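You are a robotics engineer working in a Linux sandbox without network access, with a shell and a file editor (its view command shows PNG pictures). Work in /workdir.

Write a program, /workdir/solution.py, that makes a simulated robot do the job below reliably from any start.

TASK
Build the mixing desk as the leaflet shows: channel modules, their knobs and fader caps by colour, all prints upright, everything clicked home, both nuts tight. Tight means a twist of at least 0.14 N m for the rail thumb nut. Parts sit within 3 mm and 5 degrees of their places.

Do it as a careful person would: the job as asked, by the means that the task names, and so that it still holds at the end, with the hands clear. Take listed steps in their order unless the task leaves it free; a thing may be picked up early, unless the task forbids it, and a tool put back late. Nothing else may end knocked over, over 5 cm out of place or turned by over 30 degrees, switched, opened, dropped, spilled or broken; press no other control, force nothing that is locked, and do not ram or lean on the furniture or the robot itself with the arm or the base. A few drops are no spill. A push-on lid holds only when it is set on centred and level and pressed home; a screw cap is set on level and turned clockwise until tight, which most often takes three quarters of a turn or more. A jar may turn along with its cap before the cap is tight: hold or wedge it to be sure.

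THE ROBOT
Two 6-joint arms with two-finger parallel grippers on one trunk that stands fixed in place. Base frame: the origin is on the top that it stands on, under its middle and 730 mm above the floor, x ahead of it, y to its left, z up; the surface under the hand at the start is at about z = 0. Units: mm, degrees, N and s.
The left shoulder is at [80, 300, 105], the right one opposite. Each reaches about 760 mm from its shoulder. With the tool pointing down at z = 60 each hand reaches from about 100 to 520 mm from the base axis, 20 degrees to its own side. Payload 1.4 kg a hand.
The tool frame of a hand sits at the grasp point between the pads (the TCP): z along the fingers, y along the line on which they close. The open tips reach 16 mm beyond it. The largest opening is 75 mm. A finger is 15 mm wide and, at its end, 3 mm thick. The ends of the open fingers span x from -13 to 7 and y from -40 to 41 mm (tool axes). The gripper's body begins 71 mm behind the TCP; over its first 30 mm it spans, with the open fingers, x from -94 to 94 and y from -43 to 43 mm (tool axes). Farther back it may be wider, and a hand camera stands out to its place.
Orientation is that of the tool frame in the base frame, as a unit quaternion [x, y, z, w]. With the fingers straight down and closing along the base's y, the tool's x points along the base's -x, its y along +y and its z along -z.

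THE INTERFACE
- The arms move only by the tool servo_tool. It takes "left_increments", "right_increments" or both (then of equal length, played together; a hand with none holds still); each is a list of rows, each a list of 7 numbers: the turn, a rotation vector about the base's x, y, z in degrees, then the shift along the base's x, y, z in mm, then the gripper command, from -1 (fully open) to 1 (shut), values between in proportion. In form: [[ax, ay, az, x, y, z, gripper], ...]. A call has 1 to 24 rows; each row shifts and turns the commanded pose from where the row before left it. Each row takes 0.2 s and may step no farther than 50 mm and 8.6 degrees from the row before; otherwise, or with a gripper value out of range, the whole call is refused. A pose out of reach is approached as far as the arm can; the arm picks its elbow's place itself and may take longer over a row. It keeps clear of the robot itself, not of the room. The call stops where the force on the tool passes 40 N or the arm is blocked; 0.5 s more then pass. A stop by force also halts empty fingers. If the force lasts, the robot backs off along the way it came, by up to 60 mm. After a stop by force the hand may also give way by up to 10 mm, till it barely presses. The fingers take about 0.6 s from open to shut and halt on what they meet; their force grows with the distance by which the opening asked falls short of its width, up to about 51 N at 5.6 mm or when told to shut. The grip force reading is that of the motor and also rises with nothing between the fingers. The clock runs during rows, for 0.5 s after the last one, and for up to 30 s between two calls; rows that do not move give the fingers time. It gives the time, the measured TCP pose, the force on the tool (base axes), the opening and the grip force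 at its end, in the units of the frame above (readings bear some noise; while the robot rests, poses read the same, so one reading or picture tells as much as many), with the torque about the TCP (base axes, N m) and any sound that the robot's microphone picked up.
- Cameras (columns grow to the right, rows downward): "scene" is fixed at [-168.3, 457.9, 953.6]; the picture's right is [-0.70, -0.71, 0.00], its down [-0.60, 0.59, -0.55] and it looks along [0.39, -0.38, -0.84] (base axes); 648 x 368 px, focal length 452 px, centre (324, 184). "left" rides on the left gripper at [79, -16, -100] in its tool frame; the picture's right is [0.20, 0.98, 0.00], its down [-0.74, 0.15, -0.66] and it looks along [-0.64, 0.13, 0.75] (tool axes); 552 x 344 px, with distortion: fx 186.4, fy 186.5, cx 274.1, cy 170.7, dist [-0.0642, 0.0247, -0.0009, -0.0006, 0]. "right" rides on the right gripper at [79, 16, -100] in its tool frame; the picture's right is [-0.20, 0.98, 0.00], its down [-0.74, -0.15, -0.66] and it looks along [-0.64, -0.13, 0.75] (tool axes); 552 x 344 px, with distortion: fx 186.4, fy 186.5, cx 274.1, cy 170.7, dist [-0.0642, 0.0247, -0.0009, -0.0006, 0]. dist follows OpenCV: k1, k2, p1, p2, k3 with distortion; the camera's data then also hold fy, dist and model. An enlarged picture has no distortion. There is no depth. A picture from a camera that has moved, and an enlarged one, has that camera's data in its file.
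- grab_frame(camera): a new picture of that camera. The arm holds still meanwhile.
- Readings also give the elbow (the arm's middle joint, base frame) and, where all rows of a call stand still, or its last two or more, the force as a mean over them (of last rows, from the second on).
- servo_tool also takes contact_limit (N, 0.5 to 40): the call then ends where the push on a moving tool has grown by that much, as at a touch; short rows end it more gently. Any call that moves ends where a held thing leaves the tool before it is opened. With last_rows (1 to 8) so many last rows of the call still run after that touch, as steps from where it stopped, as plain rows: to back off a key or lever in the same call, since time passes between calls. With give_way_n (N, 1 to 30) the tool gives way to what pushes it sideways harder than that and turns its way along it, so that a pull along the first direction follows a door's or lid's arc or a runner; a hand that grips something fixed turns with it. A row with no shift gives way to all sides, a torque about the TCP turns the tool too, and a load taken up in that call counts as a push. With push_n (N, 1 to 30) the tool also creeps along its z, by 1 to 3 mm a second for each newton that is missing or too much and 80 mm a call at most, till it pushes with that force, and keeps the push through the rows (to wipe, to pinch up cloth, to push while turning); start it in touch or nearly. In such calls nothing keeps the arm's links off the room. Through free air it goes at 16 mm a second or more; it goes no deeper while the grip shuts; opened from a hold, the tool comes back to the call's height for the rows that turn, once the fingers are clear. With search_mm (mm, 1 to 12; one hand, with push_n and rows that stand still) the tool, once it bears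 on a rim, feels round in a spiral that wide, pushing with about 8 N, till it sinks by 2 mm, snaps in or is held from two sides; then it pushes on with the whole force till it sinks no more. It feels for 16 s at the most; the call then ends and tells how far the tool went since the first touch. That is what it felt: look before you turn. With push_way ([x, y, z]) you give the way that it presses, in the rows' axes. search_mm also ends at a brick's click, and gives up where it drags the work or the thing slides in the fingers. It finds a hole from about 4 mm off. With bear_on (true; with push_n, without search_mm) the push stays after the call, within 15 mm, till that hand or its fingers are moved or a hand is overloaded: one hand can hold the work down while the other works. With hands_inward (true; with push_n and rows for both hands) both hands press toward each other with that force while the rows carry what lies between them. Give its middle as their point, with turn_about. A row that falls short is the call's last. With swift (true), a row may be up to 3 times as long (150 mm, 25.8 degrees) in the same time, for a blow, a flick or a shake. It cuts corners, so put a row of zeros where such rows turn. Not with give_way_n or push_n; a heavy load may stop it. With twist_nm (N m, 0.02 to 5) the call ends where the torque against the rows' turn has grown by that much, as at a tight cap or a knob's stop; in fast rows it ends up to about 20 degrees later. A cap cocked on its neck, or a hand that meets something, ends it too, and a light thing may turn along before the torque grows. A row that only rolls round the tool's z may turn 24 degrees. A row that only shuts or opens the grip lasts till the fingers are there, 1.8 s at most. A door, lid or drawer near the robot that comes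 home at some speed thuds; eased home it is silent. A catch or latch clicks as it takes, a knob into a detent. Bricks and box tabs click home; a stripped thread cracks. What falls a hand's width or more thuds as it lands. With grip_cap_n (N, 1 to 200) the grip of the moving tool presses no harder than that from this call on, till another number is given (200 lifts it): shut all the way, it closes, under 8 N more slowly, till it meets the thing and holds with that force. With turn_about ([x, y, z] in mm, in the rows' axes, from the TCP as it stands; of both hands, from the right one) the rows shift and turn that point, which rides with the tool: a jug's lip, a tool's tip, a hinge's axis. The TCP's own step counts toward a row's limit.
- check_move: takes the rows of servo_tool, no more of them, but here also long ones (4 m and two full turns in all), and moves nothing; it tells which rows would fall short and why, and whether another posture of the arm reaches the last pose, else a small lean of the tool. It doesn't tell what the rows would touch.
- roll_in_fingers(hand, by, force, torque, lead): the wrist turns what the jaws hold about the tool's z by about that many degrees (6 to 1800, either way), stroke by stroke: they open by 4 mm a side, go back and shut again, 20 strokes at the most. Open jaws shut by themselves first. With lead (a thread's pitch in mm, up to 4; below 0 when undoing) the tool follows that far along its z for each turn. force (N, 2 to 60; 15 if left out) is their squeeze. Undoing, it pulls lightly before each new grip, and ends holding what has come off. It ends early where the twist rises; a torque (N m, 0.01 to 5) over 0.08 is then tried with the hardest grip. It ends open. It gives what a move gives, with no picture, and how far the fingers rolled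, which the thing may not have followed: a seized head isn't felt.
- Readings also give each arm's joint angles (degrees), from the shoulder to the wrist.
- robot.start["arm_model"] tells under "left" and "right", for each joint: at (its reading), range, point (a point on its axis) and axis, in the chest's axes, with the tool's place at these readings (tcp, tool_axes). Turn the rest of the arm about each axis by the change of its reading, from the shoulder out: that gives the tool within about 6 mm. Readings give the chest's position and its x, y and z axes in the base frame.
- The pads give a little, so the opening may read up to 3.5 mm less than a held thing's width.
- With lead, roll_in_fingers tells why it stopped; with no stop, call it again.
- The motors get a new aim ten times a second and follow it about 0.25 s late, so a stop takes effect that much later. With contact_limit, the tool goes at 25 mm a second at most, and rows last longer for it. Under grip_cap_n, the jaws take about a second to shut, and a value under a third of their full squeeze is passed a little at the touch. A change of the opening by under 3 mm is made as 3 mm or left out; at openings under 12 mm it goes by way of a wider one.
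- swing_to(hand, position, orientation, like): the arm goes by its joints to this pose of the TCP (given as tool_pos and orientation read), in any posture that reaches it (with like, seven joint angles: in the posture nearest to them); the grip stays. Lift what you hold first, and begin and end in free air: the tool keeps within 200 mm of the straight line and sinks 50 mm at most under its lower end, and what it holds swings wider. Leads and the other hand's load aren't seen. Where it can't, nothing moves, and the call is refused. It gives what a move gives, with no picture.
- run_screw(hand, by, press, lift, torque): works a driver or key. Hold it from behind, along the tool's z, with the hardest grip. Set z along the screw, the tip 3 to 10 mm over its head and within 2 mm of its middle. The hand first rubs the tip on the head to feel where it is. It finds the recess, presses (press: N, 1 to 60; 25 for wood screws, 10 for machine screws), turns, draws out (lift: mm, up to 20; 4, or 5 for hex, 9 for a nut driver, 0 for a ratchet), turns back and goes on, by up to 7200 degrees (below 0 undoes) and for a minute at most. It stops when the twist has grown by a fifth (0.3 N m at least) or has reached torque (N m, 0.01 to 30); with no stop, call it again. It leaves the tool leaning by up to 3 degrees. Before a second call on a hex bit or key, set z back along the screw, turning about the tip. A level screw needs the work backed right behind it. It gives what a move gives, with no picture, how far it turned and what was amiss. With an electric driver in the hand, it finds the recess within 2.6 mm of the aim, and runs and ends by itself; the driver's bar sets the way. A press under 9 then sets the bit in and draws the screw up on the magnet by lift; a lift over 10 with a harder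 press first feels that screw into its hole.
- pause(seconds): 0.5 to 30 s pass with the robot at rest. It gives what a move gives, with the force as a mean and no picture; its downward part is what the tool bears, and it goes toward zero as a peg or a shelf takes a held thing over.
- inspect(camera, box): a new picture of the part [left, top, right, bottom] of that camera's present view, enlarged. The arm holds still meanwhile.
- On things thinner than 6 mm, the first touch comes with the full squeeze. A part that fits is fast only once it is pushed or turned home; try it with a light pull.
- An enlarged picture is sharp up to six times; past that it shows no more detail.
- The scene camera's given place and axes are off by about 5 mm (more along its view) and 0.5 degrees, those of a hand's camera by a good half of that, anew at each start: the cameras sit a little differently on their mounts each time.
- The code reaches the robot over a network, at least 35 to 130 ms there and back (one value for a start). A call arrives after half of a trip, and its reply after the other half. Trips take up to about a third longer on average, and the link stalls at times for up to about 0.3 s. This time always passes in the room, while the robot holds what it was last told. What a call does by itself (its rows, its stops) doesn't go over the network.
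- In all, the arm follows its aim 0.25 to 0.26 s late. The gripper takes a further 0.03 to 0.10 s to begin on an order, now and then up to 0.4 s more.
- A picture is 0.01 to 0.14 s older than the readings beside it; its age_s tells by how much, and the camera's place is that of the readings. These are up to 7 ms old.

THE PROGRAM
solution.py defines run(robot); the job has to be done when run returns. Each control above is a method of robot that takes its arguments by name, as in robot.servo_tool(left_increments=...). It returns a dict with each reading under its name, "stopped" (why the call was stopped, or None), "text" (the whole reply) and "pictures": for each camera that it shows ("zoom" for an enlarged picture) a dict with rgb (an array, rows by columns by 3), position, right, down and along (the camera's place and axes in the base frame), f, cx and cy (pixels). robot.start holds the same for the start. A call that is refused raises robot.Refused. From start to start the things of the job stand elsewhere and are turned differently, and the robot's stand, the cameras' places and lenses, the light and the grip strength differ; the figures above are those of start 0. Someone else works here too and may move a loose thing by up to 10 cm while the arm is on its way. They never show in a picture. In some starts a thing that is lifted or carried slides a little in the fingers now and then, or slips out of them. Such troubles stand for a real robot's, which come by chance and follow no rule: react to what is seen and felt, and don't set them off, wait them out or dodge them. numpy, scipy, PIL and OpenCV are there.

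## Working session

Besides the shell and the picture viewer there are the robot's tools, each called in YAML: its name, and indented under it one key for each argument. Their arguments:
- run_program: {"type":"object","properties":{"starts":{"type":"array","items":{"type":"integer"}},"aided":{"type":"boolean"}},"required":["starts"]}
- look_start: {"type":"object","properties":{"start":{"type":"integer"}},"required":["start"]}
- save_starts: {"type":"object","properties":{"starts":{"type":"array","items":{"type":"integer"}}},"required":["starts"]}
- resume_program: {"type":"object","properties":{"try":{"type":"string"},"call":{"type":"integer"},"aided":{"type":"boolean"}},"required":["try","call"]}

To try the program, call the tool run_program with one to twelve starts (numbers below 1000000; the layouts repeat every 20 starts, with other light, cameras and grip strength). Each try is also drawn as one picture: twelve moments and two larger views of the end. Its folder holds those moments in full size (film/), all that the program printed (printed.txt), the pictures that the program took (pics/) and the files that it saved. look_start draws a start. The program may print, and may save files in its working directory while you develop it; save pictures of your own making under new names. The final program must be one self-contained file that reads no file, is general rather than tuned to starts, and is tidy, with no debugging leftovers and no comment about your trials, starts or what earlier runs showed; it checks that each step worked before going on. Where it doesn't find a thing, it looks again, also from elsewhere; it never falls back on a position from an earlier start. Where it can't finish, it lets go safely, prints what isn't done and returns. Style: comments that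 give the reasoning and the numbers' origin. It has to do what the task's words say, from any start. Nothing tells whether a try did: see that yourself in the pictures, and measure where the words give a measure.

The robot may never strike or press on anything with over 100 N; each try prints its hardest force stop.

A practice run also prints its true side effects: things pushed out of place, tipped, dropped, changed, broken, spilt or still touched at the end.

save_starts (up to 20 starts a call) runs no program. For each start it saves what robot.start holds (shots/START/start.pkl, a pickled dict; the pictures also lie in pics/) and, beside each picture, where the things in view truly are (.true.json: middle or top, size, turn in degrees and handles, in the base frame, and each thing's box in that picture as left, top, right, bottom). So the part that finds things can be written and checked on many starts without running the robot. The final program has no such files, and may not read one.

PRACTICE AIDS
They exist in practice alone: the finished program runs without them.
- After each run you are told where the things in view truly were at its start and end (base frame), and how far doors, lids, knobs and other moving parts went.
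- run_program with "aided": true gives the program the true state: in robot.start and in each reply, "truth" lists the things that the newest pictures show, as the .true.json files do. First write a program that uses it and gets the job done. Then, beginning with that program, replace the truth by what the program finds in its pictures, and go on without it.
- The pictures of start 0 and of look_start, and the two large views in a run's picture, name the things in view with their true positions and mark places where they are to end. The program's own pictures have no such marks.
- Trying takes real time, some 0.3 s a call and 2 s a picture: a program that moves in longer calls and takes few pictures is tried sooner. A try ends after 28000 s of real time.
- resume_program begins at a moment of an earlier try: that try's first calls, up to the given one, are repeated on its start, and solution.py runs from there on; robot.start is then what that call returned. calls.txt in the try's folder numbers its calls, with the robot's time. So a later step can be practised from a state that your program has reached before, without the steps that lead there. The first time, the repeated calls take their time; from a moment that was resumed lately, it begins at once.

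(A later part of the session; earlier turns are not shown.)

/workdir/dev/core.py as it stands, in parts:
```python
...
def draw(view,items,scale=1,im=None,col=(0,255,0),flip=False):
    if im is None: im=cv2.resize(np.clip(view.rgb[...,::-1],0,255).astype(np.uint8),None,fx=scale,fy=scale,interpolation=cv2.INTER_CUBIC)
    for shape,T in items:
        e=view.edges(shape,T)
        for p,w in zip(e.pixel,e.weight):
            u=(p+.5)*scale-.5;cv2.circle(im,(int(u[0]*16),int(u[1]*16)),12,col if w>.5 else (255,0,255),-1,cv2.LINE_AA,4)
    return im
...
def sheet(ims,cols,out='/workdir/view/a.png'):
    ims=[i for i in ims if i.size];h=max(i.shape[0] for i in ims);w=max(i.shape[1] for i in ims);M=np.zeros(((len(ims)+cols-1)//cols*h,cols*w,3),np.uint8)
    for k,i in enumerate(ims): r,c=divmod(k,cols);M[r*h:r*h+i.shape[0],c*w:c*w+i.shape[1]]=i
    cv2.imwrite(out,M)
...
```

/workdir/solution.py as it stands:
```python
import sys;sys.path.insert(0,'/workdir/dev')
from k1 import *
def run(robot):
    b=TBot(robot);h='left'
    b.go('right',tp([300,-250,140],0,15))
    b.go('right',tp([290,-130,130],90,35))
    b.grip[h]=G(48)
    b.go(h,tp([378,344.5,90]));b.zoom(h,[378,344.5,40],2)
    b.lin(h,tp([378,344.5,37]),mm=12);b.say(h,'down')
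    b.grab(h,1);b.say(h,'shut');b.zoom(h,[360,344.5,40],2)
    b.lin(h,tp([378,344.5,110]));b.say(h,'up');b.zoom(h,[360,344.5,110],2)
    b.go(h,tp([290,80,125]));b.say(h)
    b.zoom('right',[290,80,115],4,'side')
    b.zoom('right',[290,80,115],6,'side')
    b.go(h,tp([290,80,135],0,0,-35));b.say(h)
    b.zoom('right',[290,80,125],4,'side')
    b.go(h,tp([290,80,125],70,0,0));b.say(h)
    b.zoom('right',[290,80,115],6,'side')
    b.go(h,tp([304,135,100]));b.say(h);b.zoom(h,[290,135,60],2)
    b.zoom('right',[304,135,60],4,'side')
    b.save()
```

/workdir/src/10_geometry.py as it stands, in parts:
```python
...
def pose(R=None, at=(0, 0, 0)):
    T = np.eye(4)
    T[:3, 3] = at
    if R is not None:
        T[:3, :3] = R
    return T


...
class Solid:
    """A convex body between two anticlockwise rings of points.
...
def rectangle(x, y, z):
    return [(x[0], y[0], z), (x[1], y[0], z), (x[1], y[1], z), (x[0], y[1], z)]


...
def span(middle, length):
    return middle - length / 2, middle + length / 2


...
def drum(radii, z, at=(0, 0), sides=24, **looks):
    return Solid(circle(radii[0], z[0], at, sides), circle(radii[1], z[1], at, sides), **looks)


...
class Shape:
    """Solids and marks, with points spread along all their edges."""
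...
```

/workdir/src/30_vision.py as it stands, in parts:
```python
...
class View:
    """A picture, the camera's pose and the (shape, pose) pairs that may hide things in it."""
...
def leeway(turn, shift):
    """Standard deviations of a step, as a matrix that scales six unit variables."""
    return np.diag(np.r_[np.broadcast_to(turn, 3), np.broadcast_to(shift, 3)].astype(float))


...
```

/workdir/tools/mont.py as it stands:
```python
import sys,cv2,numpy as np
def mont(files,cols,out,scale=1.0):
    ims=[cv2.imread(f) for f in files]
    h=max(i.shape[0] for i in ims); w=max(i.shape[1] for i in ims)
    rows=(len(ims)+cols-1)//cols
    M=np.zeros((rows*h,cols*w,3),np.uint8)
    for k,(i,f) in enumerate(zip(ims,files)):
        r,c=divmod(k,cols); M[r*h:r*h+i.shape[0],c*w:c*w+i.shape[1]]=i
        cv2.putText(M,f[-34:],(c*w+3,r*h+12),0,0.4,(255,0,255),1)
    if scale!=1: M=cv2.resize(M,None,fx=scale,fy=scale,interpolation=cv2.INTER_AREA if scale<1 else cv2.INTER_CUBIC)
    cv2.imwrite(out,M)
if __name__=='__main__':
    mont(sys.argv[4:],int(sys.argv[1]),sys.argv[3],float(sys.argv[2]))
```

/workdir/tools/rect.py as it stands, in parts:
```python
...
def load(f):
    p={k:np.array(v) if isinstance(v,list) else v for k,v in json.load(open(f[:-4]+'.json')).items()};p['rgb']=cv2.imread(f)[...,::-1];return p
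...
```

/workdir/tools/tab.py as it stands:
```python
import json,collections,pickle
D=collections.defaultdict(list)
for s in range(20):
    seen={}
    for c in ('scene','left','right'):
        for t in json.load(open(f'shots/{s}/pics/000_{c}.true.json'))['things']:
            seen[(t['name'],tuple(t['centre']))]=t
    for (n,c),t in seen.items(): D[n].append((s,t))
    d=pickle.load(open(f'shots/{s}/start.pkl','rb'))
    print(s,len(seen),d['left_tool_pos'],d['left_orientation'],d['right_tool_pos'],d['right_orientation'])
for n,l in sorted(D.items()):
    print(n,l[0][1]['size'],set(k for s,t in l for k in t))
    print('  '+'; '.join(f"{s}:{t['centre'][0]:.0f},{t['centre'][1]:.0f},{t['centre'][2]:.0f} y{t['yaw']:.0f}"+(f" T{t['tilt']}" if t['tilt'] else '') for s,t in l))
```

View /workdir/start0/pics/000_scene.png

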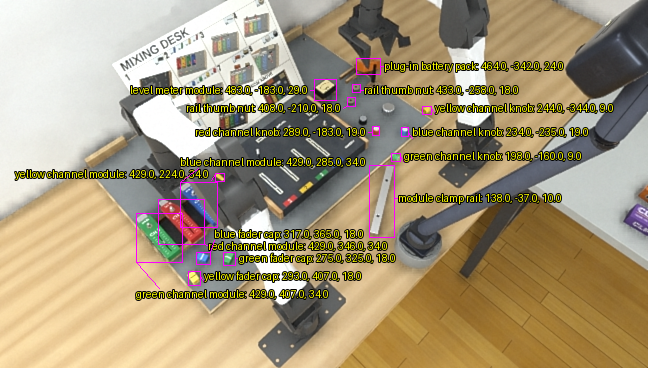

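```bash
cd /workdir; ls runs runs/006_start11 runs/006_start11/pics runs/008_start11/pics view; python tools/tab.py | head -150
```

```text
runs:
002_start0
003_start11
004_start11
005_start11
005_start31
006_start11
007_start11
008_start11

runs/006_start11:
calls.txt
film
film.png
log.pkl
pics
printed.txt
solution.py

runs/006_start11/pics:
000_left.json
000_left.png
000_right.json
000_right.png
000_scene.json
000_scene.png
004_zoom.json
004_zoom.png
009_zoom.json
009_zoom.png
014_zoom.json
014_zoom.png
019_zoom.json
019_zoom.png
022_zoom.json
022_zoom.png
026_zoom.json
026_zoom.png
030_zoom.json
030_zoom.png
035_zoom.json
035_zoom.png
040_zoom.json
040_zoom.png
043_zoom.json
043_zoom.png
044_right.json
044_right.png
050_zoom.json
050_zoom.png
055_zoom.json
055_zoom.png
060_zoom.json
060_zoom.png
064_zoom.json
064_zoom.png
069_zoom.json
069_zoom.png
073_zoom.json
073_zoom.png
078_zoom.json
078_zoom.png
081_zoom.json
081_zoom.png
085_zoom.json
085_zoom.png

runs/008_start11/pics:
000_left.json
000_left.png
000_right.json
000_right.png
000_scene.json
000_scene.png
005_zoom.json
005_zoom.png
008_zoom.json
008_zoom.png
010_zoom.json
010_zoom.png
013_zoom.json
013_zoom.png
014_zoom.json
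014_zoom.png
016_zoom.json
016_zoom.png
018_zoom.json
018_zoom.png
021_zoom.json
021_zoom.png
022_zoom.json
022_zoom.png

view:
a.png
b.png
c.png
0 16 [399.3, 297.7, 115.4] [-0.001, 1.0, -0.001, 0.003] [398.1, -298.2, 130.9] [0.001, 1.0, 0.002, 0.001]
1 16 [396.7, 297.7, 132.3] [-0.001, 1.0, -0.002, -0.003] [398.4, -297.9, 130.9] [0.001, 1.0, 0.002, 0.001]
2 16 [398.0, 298.0, 135.9] [-0.001, 1.0, -0.001, -0.001] [396.9, -297.7, 131.5] [0.005, 1.0, 0.001, -0.002]
3 16 [397.8, 297.6, 131.9] [-0.001, 1.0, -0.002, -0.001] [398.8, -298.2, 130.9] [0.0, 1.0, 0.001, 0.002]
4 16 [396.8, 297.5, 133.6] [-0.001, 1.0, -0.002, -0.002] [397.1, -298.0, 131.5] [0.001, 1.0, 0.002, -0.002]
5 16 [398.7, 297.6, 125.5] [-0.001, 1.0, -0.002, 0.002] [398.8, -298.0, 131.0] [0.002, 1.0, 0.002, 0.002]
6 16 [399.9, 297.6, 116.3] [-0.001, 1.0, -0.002, 0.003] [398.0, -298.1, 131.0] [0.001, 1.0, 0.002, 0.0]
7 16 [398.0, 297.4, 131.4] [-0.001, 1.0, -0.002, 0.0] [398.4, -298.1, 131.0] [0.005, 1.0, 0.001, 0.001]
8 16 [398.6, 297.3, 128.6] [-0.001, 1.0, -0.002, 0.002] [398.7, -298.2, 130.8] [0.001, 1.0, 0.001, 0.002]
9 16 [399.5, 297.6, 119.9] [-0.001, 1.0, -0.002, 0.003] [397.9, -297.9, 130.8] [0.001, 1.0, 0.002, -0.001]
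10 16 [399.3, 297.6, 114.8] [-0.001, 1.0, -0.002, 0.003] [179.7, -531.9, 131.2] [0.002, 1.0, -0.004, -0.002]
11 16 [398.3, 298.0, 129.1] [-0.001, 1.0, -0.001, 0.001] [397.1, -297.9, 129.6] [0.002, 1.0, 0.002, -0.005]
12 16 [399.0, 297.7, 123.5] [-0.001, 1.0, -0.002, 0.002] [397.9, -297.9, 130.8] [0.0, 1.0, 0.002, 0.0]
13 16 [398.9, 297.7, 120.2] [-0.001, 1.0, -0.002, 0.002] [397.2, -297.7, 131.2] [0.002, 1.0, 0.001, -0.002]
14 16 [398.7, 297.7, 121.4] [0.0, 1.0, -0.002, 0.002] [157.8, -539.0, 130.7] [0.0, 1.0, -0.003, -0.003]
15 16 [398.9, 298.1, 123.1] [-0.001, 1.0, -0.002, 0.002] [399.0, -297.7, 130.7] [0.001, 1.0, 0.002, 0.002]
16 16 [398.7, 297.6, 128.5] [-0.001, 1.0, -0.002, 0.002] [399.0, -297.9, 130.8] [0.002, 1.0, 0.002, 0.002]
17 16 [398.8, 297.8, 123.5] [-0.001, 1.0, -0.002, 0.002] [399.4, -298.2, 130.8] [0.001, 1.0, 0.001, 0.003]
18 16 [398.2, 297.7, 134.0] [-0.001, 1.0, -0.002, 0.0] [398.1, -298.2, 130.8] [0.001, 1.0, 0.001, -0.001]
19 16 [397.5, 297.4, 131.8] [0.0, 1.0, -0.001, 0.0] [398.2, -298.1, 131.1] [0.001, 1.0, 0.001, 0.001]
blue channel knob [18.0, 18.0, 17.0] {'name', 'foot_top_z', 'yaw', 'centre', 'box', 'tilt', 'size'}
  0:234,-235,19 y102; 1:273,-360,19 y-90; 2:273,-360,19 y-90; 3:189,-354,9 y90 T87; 4:197,-248,9 y-170; 5:295,-260,19 y99; 6:273,-360,19 y-90; 7:215,-178,19 y-142; 8:224,-327,19 y48; 9:228,-149,19 y101; 10:273,-460,19 y-90; 11:207,-258,19 y10; 12:180,-220,19 y-1; 13:236,-257,19 y134; 14:221,-532,19 y-149; 15:282,-354,19 y-88; 17:223,-210,19 y-90; 18:238,-353,19 y-72; 19:145,-349,9 y-77 T90
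blue channel module [34.0, 142.0, 43.0] {'name', 'foot_top_z', 'yaw', 'centre', 'box', 'tilt', 'size'}
  0:429,285,34 y-90; 1:429,185,34 y-90; 2:429,185,34 y-90; 3:429,185,34 y-90; 4:429,285,34 y-90; 5:429,285,34 y-90; 6:429,185,34 y-90; 7:379,335,34 y-90; 8:429,185,34 y-90; 9:429,385,34 y-90; 10:429,85,34 y-90; 11:379,285,34 y-90; 12:379,335,34 y-90; 13:429,285,34 y-90; 14:429,-15,34 y-90; 15:429,185,34 y-90; 16:429,185,34 y-90; 17:379,335,34 y-90; 18:429,185,34 y-90; 19:379,185,34 y-90
blue fader cap [16.0, 24.0, 16.0] {'name', 'foot_top_z', 'yaw', 'centre', 'tilt', 'size'}
  0:317,365,18 y115; 1:254,230,18 y15; 3:233,289,18 y-107; 4:219,365,18 y-142; 6:256,249,18 y-27; 7:213,404,18 y34; 8:293,246,18 y-100; 9:229,415,18 y38; 10:200,135,15 y-114 T33; 12:175,404,18 y6; 13:240,316,18 y-39; 14:253,68,18 y45; 15:225,232,18 y-4; 16:293,246,18 y-100; 17:133,394,8 y153; 18:258,242,18 y-54
green channel knob [18.0, 18.0, 17.0] {'name', 'foot_top_z', 'yaw', 'centre', 'box', 'tilt', 'size'}
  0:198,-160,9 y-89 T87; 1:239,-225,19 y147; 2:233,-232,19 y2; 3:233,-263,19 y-116; 4:166,-165,9 y117 T180; 5:196,-113,9 y46; 7:142,-71,9 y-89 T90; 8:227,-210,19 y117; 10:210,-388,19 y-79; 11:165,-156,19 y11; 12:182,-82,19 y80; 14:234,-486,19 y59; 15:273,-266,19 y-90; 17:210,-136,19 y8; 18:225,-236,19 y-67; 19:126,-245,9 y44
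green channel module [34.0, 142.0, 43.0] {'name', 'foot_top_z', 'yaw', 'centre', 'tilt', 'size'}
  0:429,407,34 y-90; 1:429,307,34 y-90; 2:429,307,34 y-90; 3:406,335,26 y90 T94; 4:429,407,34 y-90; 5:429,407,34 y-90; 6:429,307,34 y-90; 7:379,457,34 y-90; 8:421,331,27 y67 T90; 9:407,544,25 y90 T83; 10:416,225,32 y-66 T2; 11:379,407,34 y-90; 12:379,457,34 y-90; 13:429,407,34 y-90; 14:429,107,34 y-90; 15:429,307,34 y-90; 16:429,307,34 y-90; 17:379,457,34 y-90; 18:429,307,34 y-90; 19:379,307,34 y-90
green fader cap [16.0, 24.0, 16.0] {'name', 'foot_top_z', 'yaw', 'centre', 'tilt', 'size'}
  0:275,325,18 y24; 1:198,205,14 y124 T28; 3:316,174,18 y153; 4:219,239,18 y40; 5:215,300,18 y-166; 6:319,187,18 y85; 7:265,314,18 y37; 8:220,202,18 y-130; 9:308,394,18 y-21; 10:227,56,18 y-5; 11:199,271,18 y21; 13:239,263,18 y121; 14:270,-12,18 y157; 15:277,185,18 y-152; 16:199,229,14 y-55 T29; 17:217,329,18 y131; 18:241,198,18 y178; 19:142,166,8 y30 T90
headphone level knob [24.0, 24.0, 17.0] {'name', 'foot_top_z', 'yaw', 'centre', 'box', 'tilt', 'size'}
  2:353,-263,19 y92; 16:329,-259,19 y-142
level meter module [52.0, 38.0, 33.0] {'name', 'foot_top_z', 'yaw', 'centre', 'box', 'tilt', 'size'}
  0:483,-183,29 y-90; 1:521,-320,27 y66; 2:483,-283,29 y-90; 3:483,-283,29 y-90; 4:483,-183,29 y-90; 5:483,-183,29 y-90; 6:496,-275,29 y-55; 7:477,-148,25 y173 T23; 8:483,-283,29 y-90; 9:483,-83,29 y-90; 10:471,-384,29 y52; 11:433,-183,29 y-90; 12:433,-133,29 y-90; 13:533,-196,27 y-179; 14:557,-508,27 y-5; 15:483,-283,29 y-90; 16:448,-282,25 y-135 T23; 17:433,-133,29 y-90; 18:483,-283,29 y-90; 19:433,-283,29 y-90
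module clamp rail [196.0, 18.0, 20.0] {'name', 'foot_top_z', 'yaw', 'centre', 'tilt', 'size'}
  0:138,-37,10 y-60; 1:145,-44,10 y-80; 2:139,-117,10 y104; 3:139,-91,10 y-69; 4:171,12,9 y77 T90; 5:169,7,16 y58 T6; 6:162,-61,16 y-43 T5; 7:129,89,17 y-122 T7; 8:179,-20,10 y89; 9:193,60,10 y-87; 10:152,-71,10 y-93; 11:101,62,10 y91; 12:140,55,18 y117 T8; 13:183,52,17 y59 T7; 14:174,-44,10 y87; 15:194,-40,17 y-105 T12; 16:180,-123,17 y-131 T6; 17:132,22,16 y73 T9; 18:177,30,17 y58 T6; 19:113,-58,10 y86
plug-in battery pack [70.0, 34.0, 37.0] {'name', 'foot_top_z', 'yaw', 'centre', 'box', 'tilt', 'size'}
  0:464,-342,24 y83 T28; 2:380,-340,29 y89; 5:538,-280,27 y67 T90; 6:557,-390,29 y-65; 8:477,-356,30 y-91 T6; 9:558,-136,29 y130; 11:498,-264,29 y96; 12:495,-252,29 y121; 13:542,-351,16 y-176 T33; 16:563,-466,17 y43 T90; 17:515,-272,29 y31; 18:578,-301,29 y2; 19:474,-413,26 y-58 T35
rail thumb nut [22.0, 22.0, 15.0] {'name', 'foot_top_z', 'yaw', 'centre', 'box', 'tilt', 'size'}
  0:408,-210,18 y174; 0:433,-258,18 y-13; 1:403,-275,18 y-90; 1:403,-335,18 y-90; 2:403,-275,18 y-90; 2:430,-328,18 y130; 3:403,-275,18 y-90; 3:403,-335,18 y-90; 4:403,-175,18 y-90; 4:438,-238,18 y-120; 5:416,-157,18 y-133; 5:383,-250,18 y156; 6:429,-272,18 y-176; 6:426,-361,18 y29; 7:395,-122,18 y128; 7:388,-164,18 y160; 8:403,-275,18 y-90; 8:432,-326,18 y-94; 9:403,-75,18 y-90; 9:380,-115,18 y-83; 10:400,-364,18 y-2; 10:402,-422,18 y32; 11:377,-163,18 y-122; 11:353,-235,18 y-90; 12:389,-109,18 y86; 12:407,-192,18 y155; 13:423,-161,18 y-57; 13:446,-246,18 y179; 14:431,-453,18 y-161; 14:403,-535,18 y-90; 15:384,-294,18 y-144; 15:428,-327,18 y129; 16:370,-254,18 y0; 16:411,-359,18 y-135; 17:374,-144,18 y-105; 17:343,-203,18 y41; 18:431,-278,18 y159; 18:439,-387,18 y110; 19:353,-275,18 y-90; 19:379,-312,18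 y178
red channel knob [18.0, 18.0, 17.0] {'name', 'foot_top_z', 'yaw', 'centre', 'box', 'tilt', 'size'}
  0:289,-183,19 y35; 1:228,-273,19 y116; 2:195,-301,9 y89 T90; 3:273,-313,19 y-90; 4:248,-195,19 y155; 5:266,-191,19 y-59; 6:231,-308,19 y-78; 7:161,-160,19 y45; 8:299,-307,19 y109; 9:193,-121,9 y94 T90; 10:216,-436,19 y-135; 11:223,-213,19 y-90; 12:249,-179,19 y60; 13:262,-219,19 y-86; 14:273,-513,19 y-90; 15:237,-290,19 y31; 17:179,-184,19 y78; 18:273,-313,19 y-90; 19:186,-309,19 y67
red channel module [34.0, 142.0, 43.0] {'name', 'foot_top_z', 'yaw', 'centre', 'tilt', 'size'}
  0:429,346,34 y-90; 1:429,246,34 y-90; 2:429,246,34 y-90; 3:429,246,34 y-90; 4:429,346,34 y-90; 5:429,346,34 y-90; 6:429,246,34 y-90; 7:379,396,34 y-90; 8:429,246,34 y-90; 9:429,446,34 y-90; 10:429,146,34 y-90; 11:379,346,34 y-90; 12:379,396,34 y-90; 13:429,346,34 y-90; 14:429,46,34 y-90; 15:429,246,34 y-90; 16:429,246,34 y-90; 17:379,396,34 y-90; 18:429,246,34 y-90; 19:379,246,34 y-90
red fader cap [16.0, 24.0, 16.0] {'name', 'foot_top_z', 'yaw', 'centre', 'tilt', 'size'}
  1:199,68,14 y-101 T42; 2:231,37,18 y164; 3:271,114,18 y-17; 4:193,178,8 y-108; 5:210,202,18 y55; 6:189,156,8 y7; 7:148,211,14 y-75 T37; 8:211,148,18 y-174; 9:322,308,18 y113; 10:261,17,18 y21; 11:214,218,18 y177; 12:193,209,18 y174; 13:281,229,18 y-146; 14:304,-66,18 y179; 15:224,85,18 y64; 16:224,116,18 y-49; 19:243,124,18 y-82
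stub aerial [13.0, 13.0, 91.0] {'name', 'foot_top_z', 'yaw', 'centre', 'box', 'tilt', 'size'}
  2:403,-395,59 y-90; 11:353,-295,59 y-90; 16:403,-395,59 y-90
yellow channel knob [18.0, 18.0, 17.0] {'name', 'foot_top_z', 'yaw', 'centre', 'box', 'tilt', 'size'}
  0:244,-344,9 y-7 T90; 1:268,-391,19 y6; 2:222,-402,19 y175; 3:213,-411,19 y47; 4:207,-339,9 y155; 5:295,-303,19 y83; 6:223,-395,19 y41; 7:165,-257,19 y-20; 9:239,-198,19 y-88; 10:217,-520,19 y133; 11:222,-352,9 y5 T87; 12:226,-293,9 y161; 13:245,-295,19 y100; 14:244,-627,19 y-152; 15:283,-439,9 y40; 16:230,-416,19 y82; 17:245,-294,9 y-76; 18:273,-407,19 y-90; 19:253,-428,19 y-62
yellow channel module [34.0, 142.0, 43.0] {'name', 'foot_top_z', 'yaw', 'centre', 'box', 'tilt', 'size'}
  0:429,224,34 y-90; 1:429,124,34 y-90; 2:429,124,34 y-90; 3:429,124,34 y-90; 4:429,224,34 y-90; 5:429,224,34 y-90; 6:429,124,34 y-90; 7:379,274,34 y-90; 8:429,124,34 y-90; 9:429,324,34 y-90; 10:429,24,34 y-90; 11:379,224,34 y-90; 12:379,274,34 y-90; 13:429,224,34 y-90; 14:429,-76,34 y-90; 15:429,124,34 y-90; 16:429,124,34 y-90; 17:379,274,34 y-90; 18:429,124,34 y-90; 19:379,124,34 y-90
yellow fader cap [16.0, 24.0, 16.0] {'name', 'foot_top_z', 'yaw', 'centre', 'tilt', 'size'}
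  0:293,407,18 y-95; 1:237,294,18 y124; 3:293,307,18 y-95; 4:221,407,18 y133; 5:199,419,14 y-127 T30; 6:319,322,18 y51; 7:244,488,14 y-26 T32; 8:257,320,18 y175; 9:199,466,14 y43 T30; 10:246,198,18 y-165; 12:145,473,8 y29 T90; 13:190,370,8 y163; 14:317,84,18 y176; 15:262,283,18 y-94; 16:295,287,18 y4; 17:182,439,18 y1; 18:227,311,18 y50; 19:223,355,8 y-86 T90
```

```bash
cd /workdir; python tools/mont.py 4 0.9 view/a.png runs/006_start11/pics/*zoom.png; python tools/mont.py 3 1 view/b.png runs/008_start11/pics/*zoom.png; cat runs/006_start11/solution.py; cat runs/008_start11/calls.txt
```

```text
import sys;sys.path.insert(0,'/workdir/dev')
from k1 import *
def run(robot):
    b=TBot(robot)
    def look(h,P,yaw,pitch=0,side=0,d=(25,0,45),z=5,tag=''):
        T=tp([0,0,0],yaw,pitch,side);T[:3,3]=np.array(P)-T[:3,:3]@d
        if not ok(tik(h,T),1): print('no',tag,tik(h,T));return
        U=b.true(h);U[2,3]=max(U[2,3],125)
        if ok(tik(h,U),1): b.lin(h,U)
        U=T.copy();U[2,3]=max(U[2,3],125)
        if ok(tik(h,U),1): b.go(h,U)
        b.go(h,T);b.zoom(h,P,z,tag)
    h='right'
    look(h,[223,-213,25],0,tag='knob');look(h,[222,-352,12],-80,tag='lyingknob');look(h,[222,-352,12],20,tag='lyingknob');look(h,[222,-352,12],85,tag='lyingknob')
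    look(h,[377,-163,25],0,d=(25,0,60),tag='nut');look(h,[285,-183,25],0,tag='phones');look(h,[272,-257,25],0,tag='master')
    look(h,[433,-183,40],0,z=3,d=(25,0,60),tag='meter');look(h,[353,-295,50],0,z=2.5,d=(20,0,75),tag='aerial');look(h,[498,-264,35],0,z=3,d=(0,0,65),tag='batt')
    look(h,[279,-85,45],0,tag='mshaft');look(h,[345,-85,45],90,d=(25,0,55),tag='pshaft');look(h,[378,4,55],40,d=(25,0,55),tag='stud');look(h,[411,-82,40],0,d=(0,0,55),tag='mslot')
    look(h,[335,-21,40],0,d=(25,0,55),tag='slot');b.wide(h)
    b.go(h,tp([300,-250,140],0,10))
    h='left'
    look(h,[214,218,25],0,tag='cap');look(h,[214,218,25],-80,tag='cap');look(h,[412,224,50],0,d=(15,0,45),tag='mshaft');look(h,[345,224,50],0,d=(25,0,45),tag='tang');look(h,[345,224,50],90,d=(25,0,45),tag='tang')
    look(h,[379,224,40],90,d=(25,0,60),z=2,tag='mod');look(h,[379,224,40],0,d=(25,0,60),z=2,tag='mod');look(h,[425,140,40],0,d=(0,0,60),tag='asock');look(h,[425,53,40],-20,d=(0,0,65),z=4,tag='bslot')
    look(h,[101,62,20],-90,d=(25,0,70),z=2,tag='rail')
    b.save()
1 1.4 s servo_tool
2 4.4 s servo_tool
3 5.4 s servo_tool
4 5.4 s inspect
5 7.0 s servo_tool
6 8.0 s servo_tool
7 8.0 s inspect
8 9.2 s servo_tool
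9 9.3 s inspect
10 11.6 s servo_tool
11 11.7 s inspect
12 11.8 s inspect
13 13.3 s servo_tool
14 13.4 s inspect
15 16.2 s servo_tool
16 16.2 s inspect
17 18.6 s servo_tool
18 18.7 s inspect
19 18.7 s inspect
```

View /workdir/view/a.png

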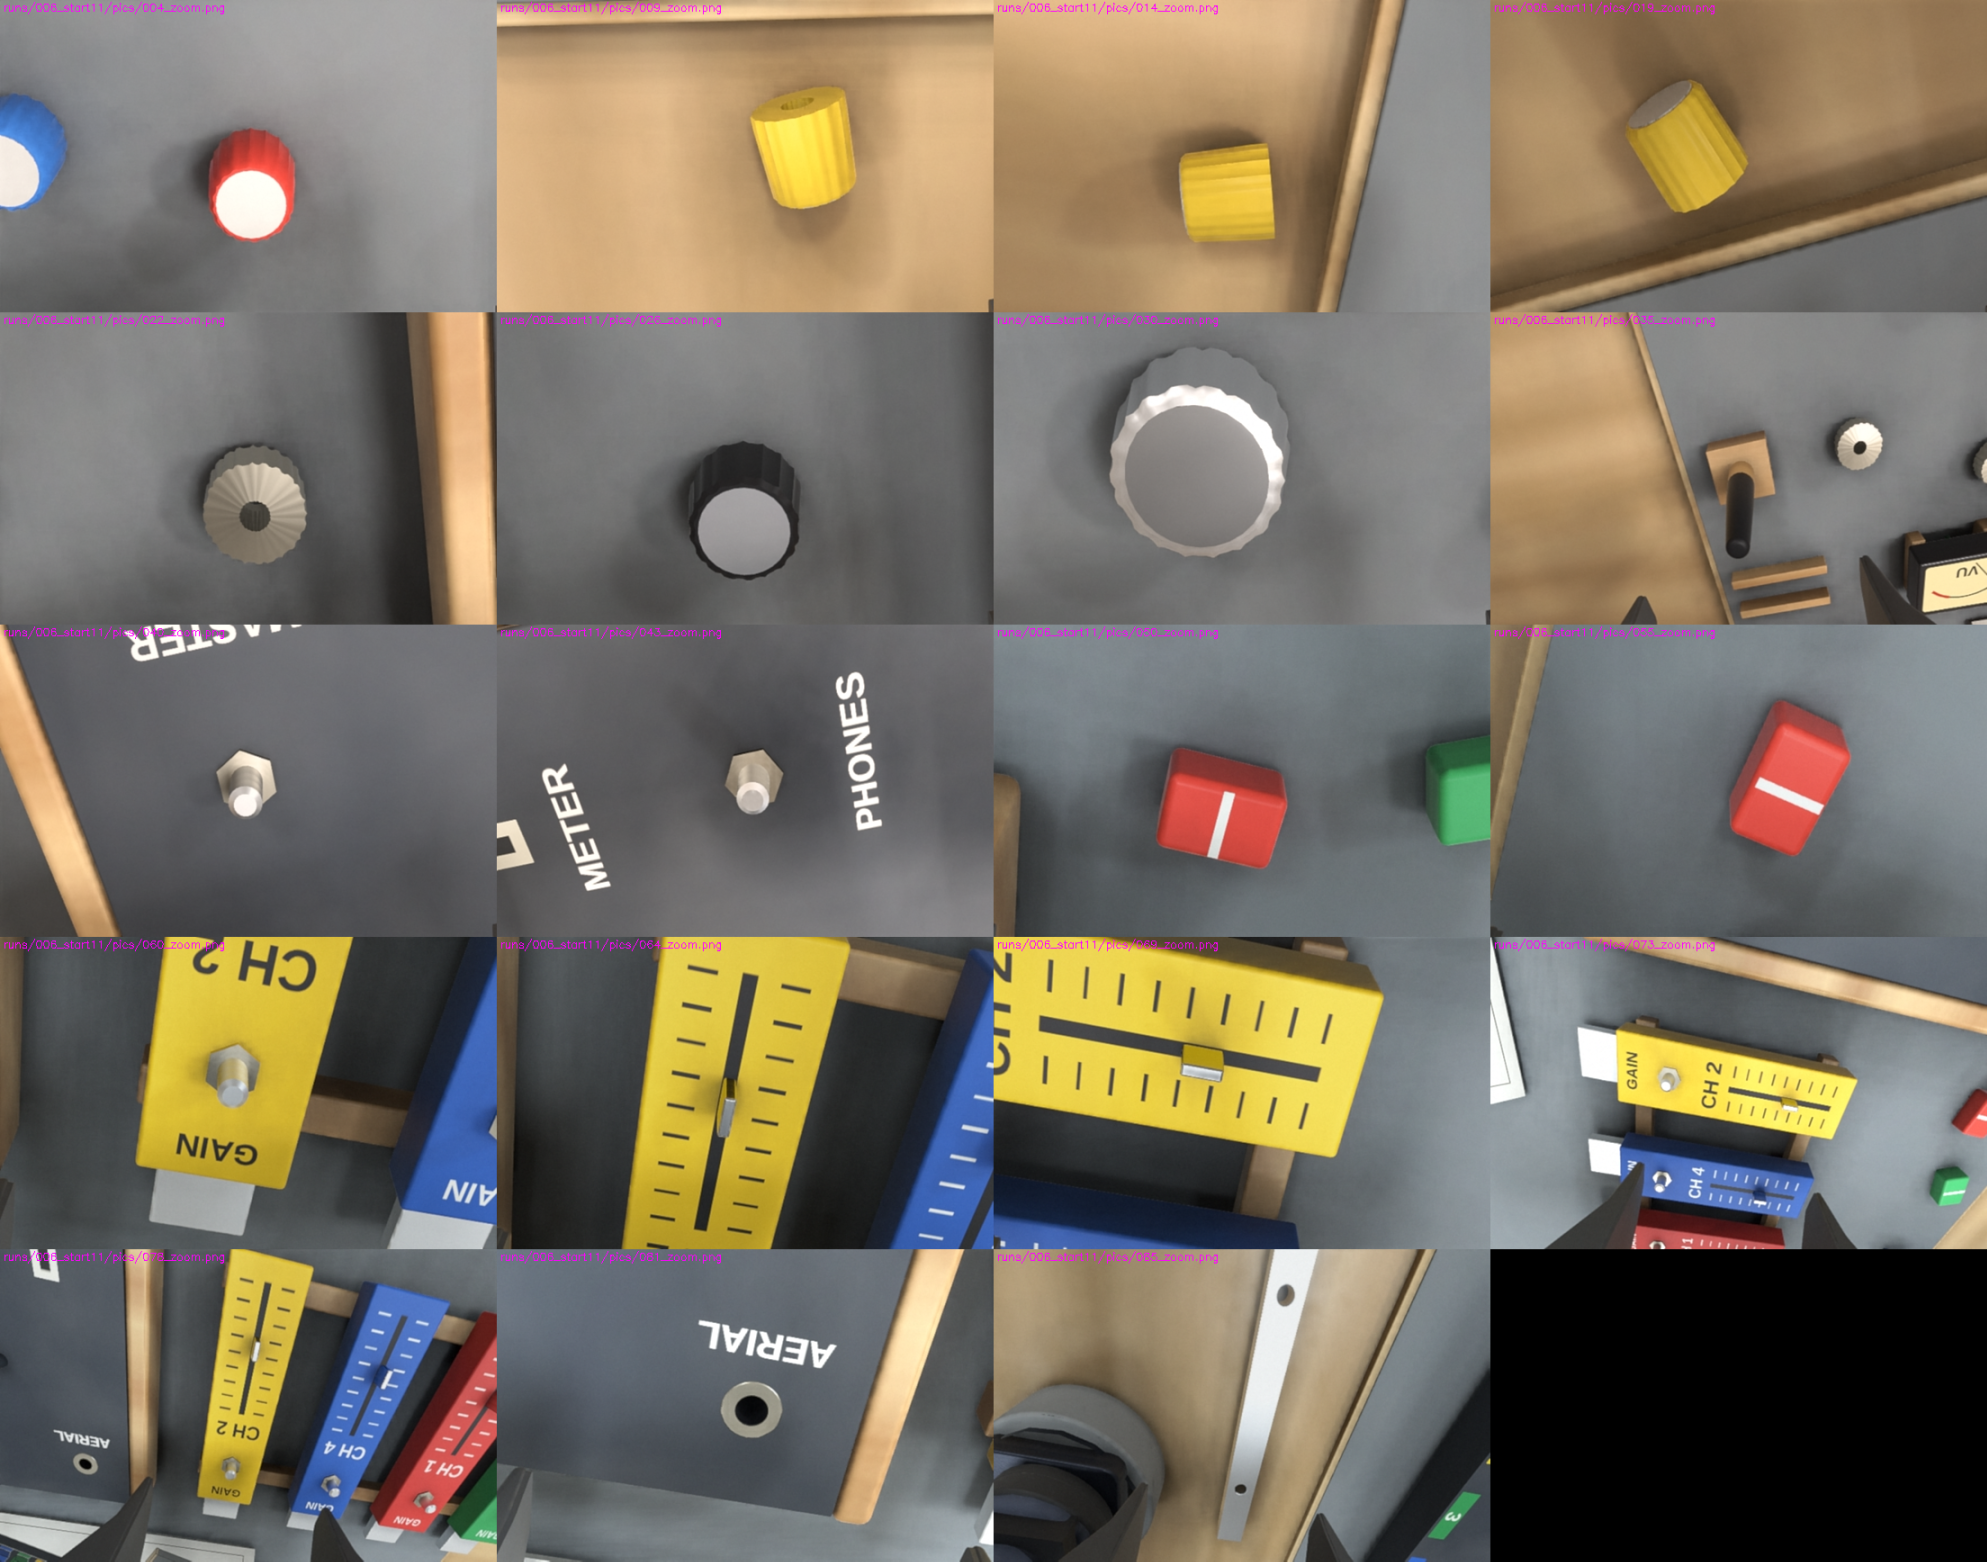

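View /workdir/view/b.png

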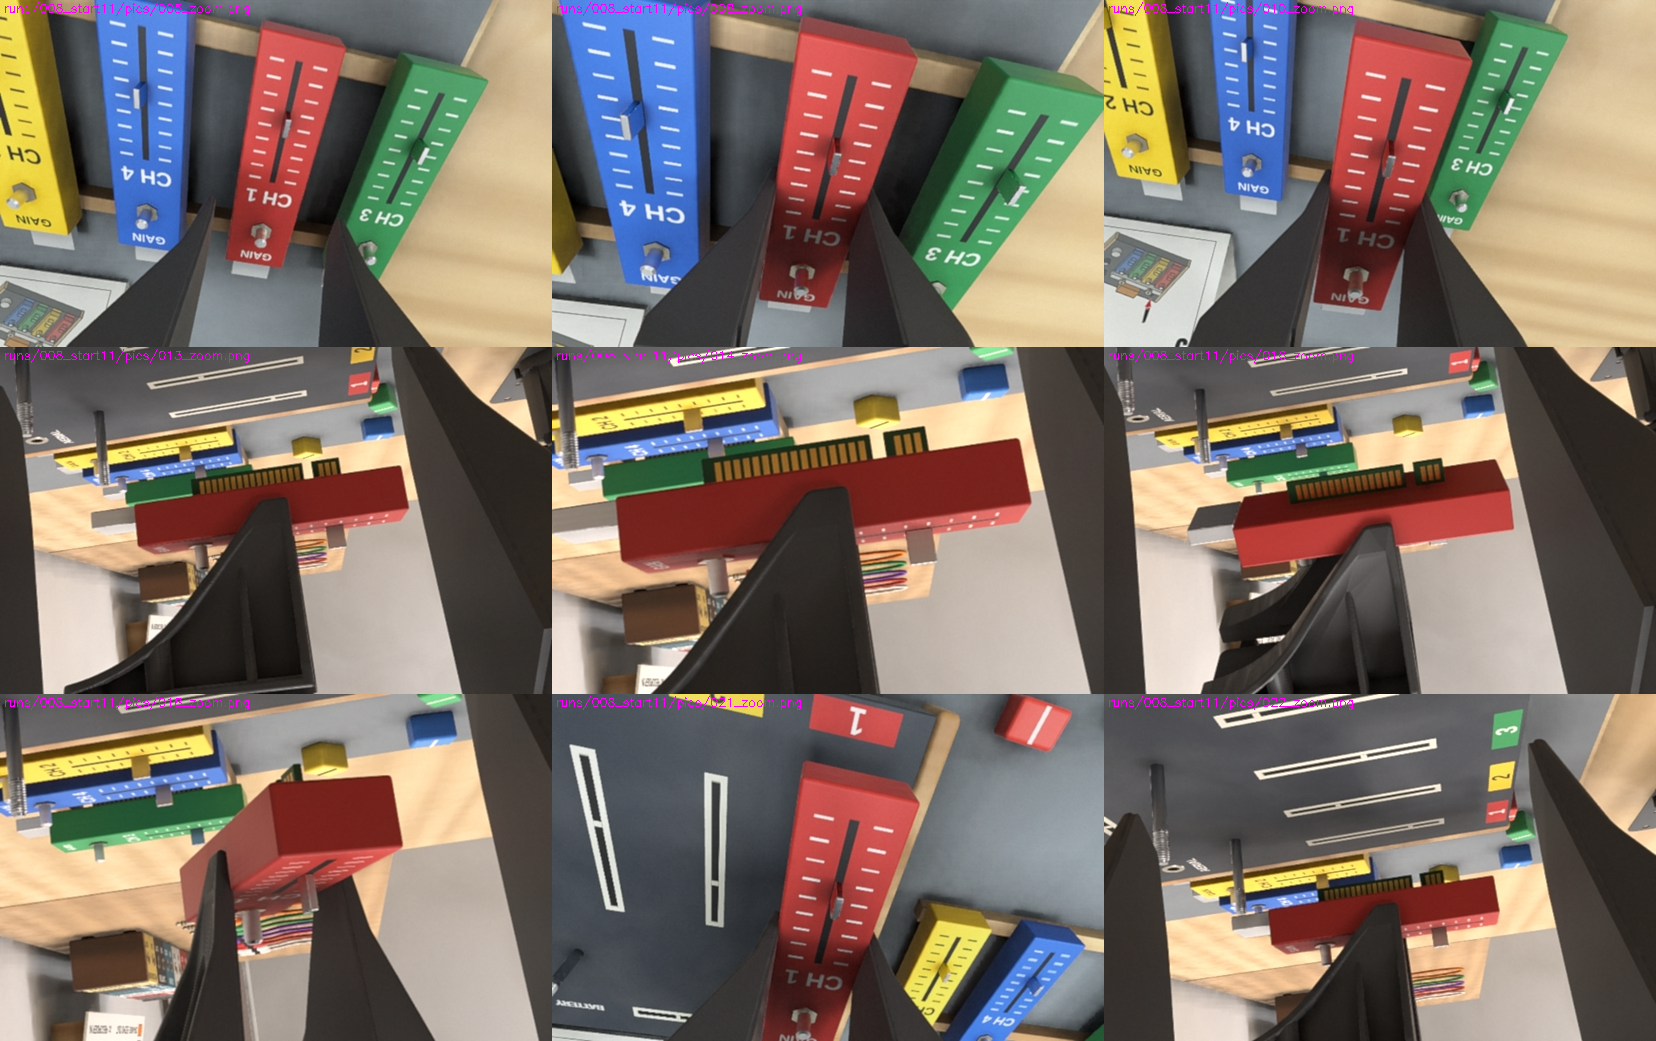

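```bash
cd /workdir/dev; cat > m2.py <<'E'
from m1 import *
import m1
L6=pickle.load(open('/workdir/runs/006_start11/log.pkl','rb'));L7=pickle.load(open('/workdir/runs/007_start11/log.pkl','rb'));L8=pickle.load(open('/workdir/runs/008_start11/log.pkl','rb'))
def V(e): return View(e['pic'],e['C'])
if __name__=='__main__':
    for n,L in (('6',L6),('7',L7),('8',L8)): print(n,[(i,e['cam'][0],e['tag']) for i,e in enumerate(L)])
    sheet([cv2.resize(e['pic']['rgb'][...,::-1].copy(),None,fx=.8,fy=.8) for e in L6[7:16]+L7],4)
E
python m2.py
```

```text
6 [(0, 'r', 'knob'), (1, 'r', 'lyingknob'), (2, 'r', 'lyingknob'), (3, 'r', 'lyingknob'), (4, 'r', 'nut'), (5, 'r', 'phones'), (6, 'r', 'master'), (7, 'r', 'aerial'), (8, 'r', 'mshaft'), (9, 'r', 'pshaft'), (10, 'r', ''), (11, 'l', 'cap'), (12, 'l', 'cap'), (13, 'l', 'mshaft'), (14, 'l', 'tang'), (15, 'l', 'tang'), (16, 'l', 'mod'), (17, 'l', 'mod'), (18, 'l', 'asock'), (19, 'l', 'rail')]
7 [(0, 'r', 'hand'), (1, 'r', 'hand'), (2, 'r', 'hand'), (3, 'r', 'hand'), (4, 'l', 'fing'), (5, 'l', 'fing'), (6, 'l', 'fing'), (7, 'l', 'fing'), (8, 'l', 'fing'), (9, 'r', 'hand'), (10, 'r', 'hand'), (11, 'r', 'hand'), (12, 'r', 'hand'), (13, 'r', 'hand')]
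8 [(0, 'l', ''), (1, 'l', ''), (2, 'l', ''), (3, 'r', 'side'), (4, 'r', 'side'), (5, 'r', 'side'), (6, 'r', 'side'), (7, 'l', ''), (8, 'r', 'side')]
```

View /workdir/view/a.png

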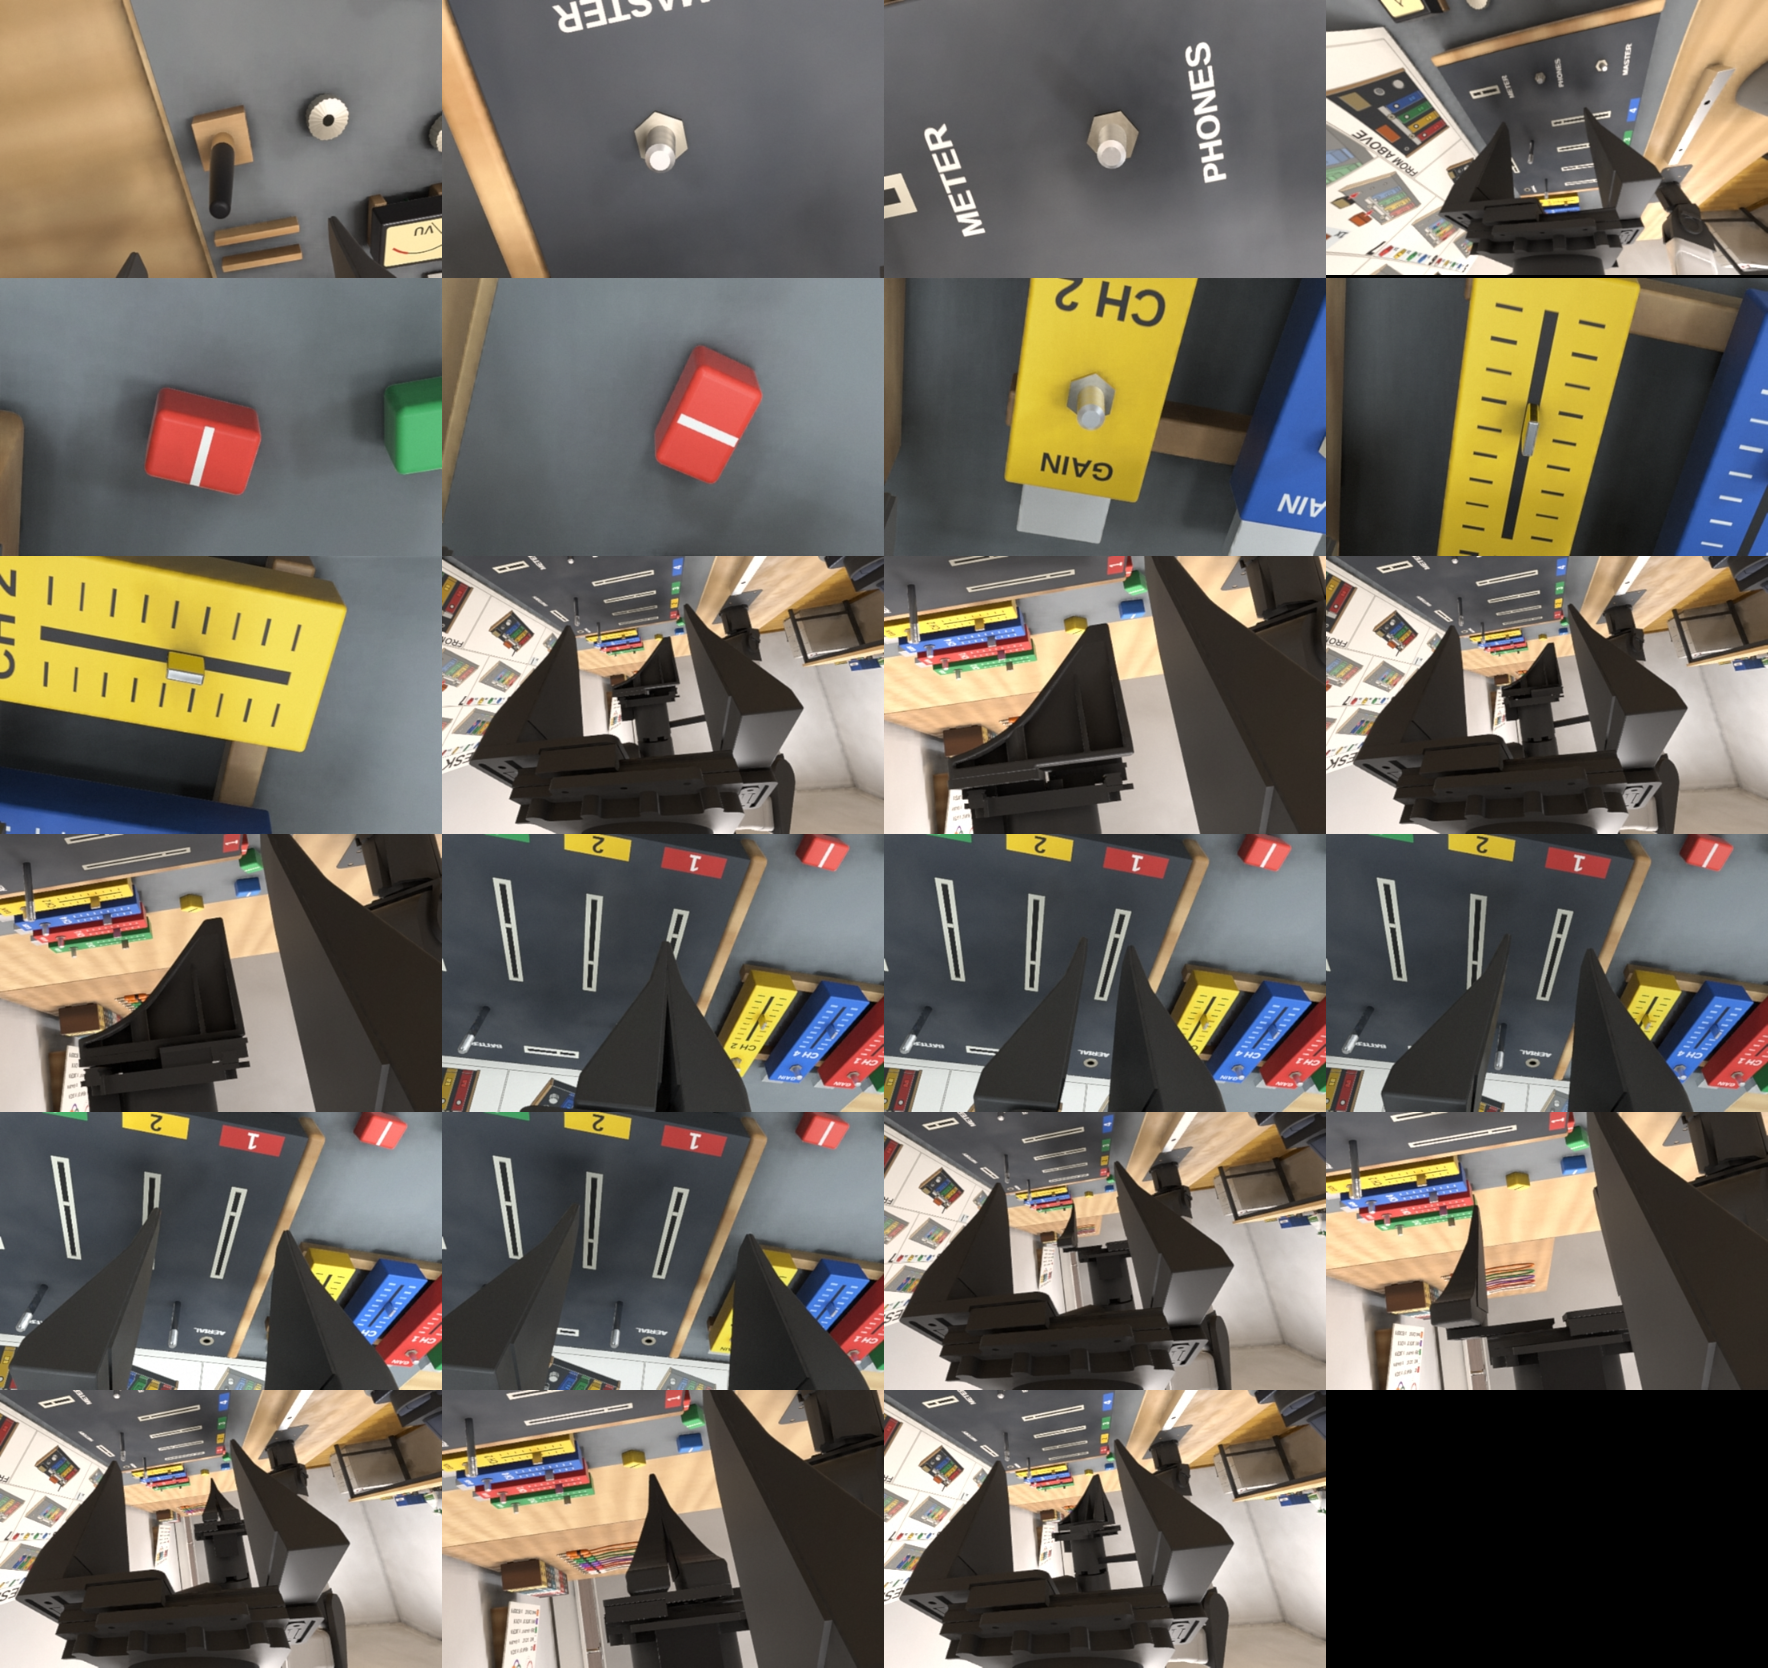

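```bash
cd /workdir/dev; cat > m3.py <<'E'
from m2 import *
def hexn(r,z,at,a=0):
    k=np.radians(np.arange(6)*60+a);ring=lambda zz:np.c_[at[0]+r*np.cos(k),at[1]+r*np.sin(k),np.full(6,zz)]
    return Solid(ring(z[0]),ring(z[1]))
def module(P,c,dark=False):
    h=P['h']
    S=[box(span(0,P['l']),span(0,P['w']),(0,h),hue=c,soft=.5),box((P['l']/2,P['t1']),span(0,P['tw']),(P['t0'],P['th'])),
       box(span(P['cx'],P['cl']),span(0,1.6),(-P['cd'],0),hue=GRN,seen=.5),
       hexn(P['nr'],(h,h+P['nh']),(P['sx'],0),P['na']),drum((P['sr'],P['sr']),(h+P['nh'],P['sh']),(P['sx'],0)),
       box(span(P['fx'],P['fl']),span(0,P['fw']),(h,P['fh']))]
    M=[Mark(rectangle(span(P['gx'],P['gl']),span(0,P['gw']),h),light=-1)]
    for k in range(9):
        for s in (-1,1):
            M.append(Mark(rectangle(span(P['kx']+(k-4)*P['kp'],P['kw']),span(s*P['ky'],P['kl']),h),-c*(0 if dark else 1),-1 if dark else 1))
    return Shape(S,M,2.03)
PM=dict(h=22,l=120,w=34,t1=82,tw=24,t0=0,th=12,cx=0,cl=70,cd=8,nr=6,nh=2,sx=36,na=0,sr=3,sh=35,fx=-28,fl=8,fw=2,fh=33,gx=-26,gl=54,gw=3,kx=-26,kp=6.4,kw=.9,ky=8.5,kl=5)
if __name__=='__main__':
    sets=[]
    Y=pose(None,[375,222.5,16])
    for i in (16,17):
        f=fit([(module(PM,YEL,1),Y)],[V(L6[i])],leeway(1,4));print(f.T[:3,3],f.score)
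    vs=[V(L6[i]) for i in (16,17,13,14,15)]
    f=fit([(module(PM,YEL,1),f.T)],vs[:2],leeway(1,4));print(f.T[:3,3],f.score)
    sheet([draw(v,[(module(PM,YEL,1),f.T)],2) for v in vs[:4]],2)
E
python m3.py
```

```text
[380.17 223.44  12.81] 0.5223068277706354
[374.48 221.76  18.71] 0.7372234837560602
[376.69 222.33  17.67] 0.5528471166230478
```

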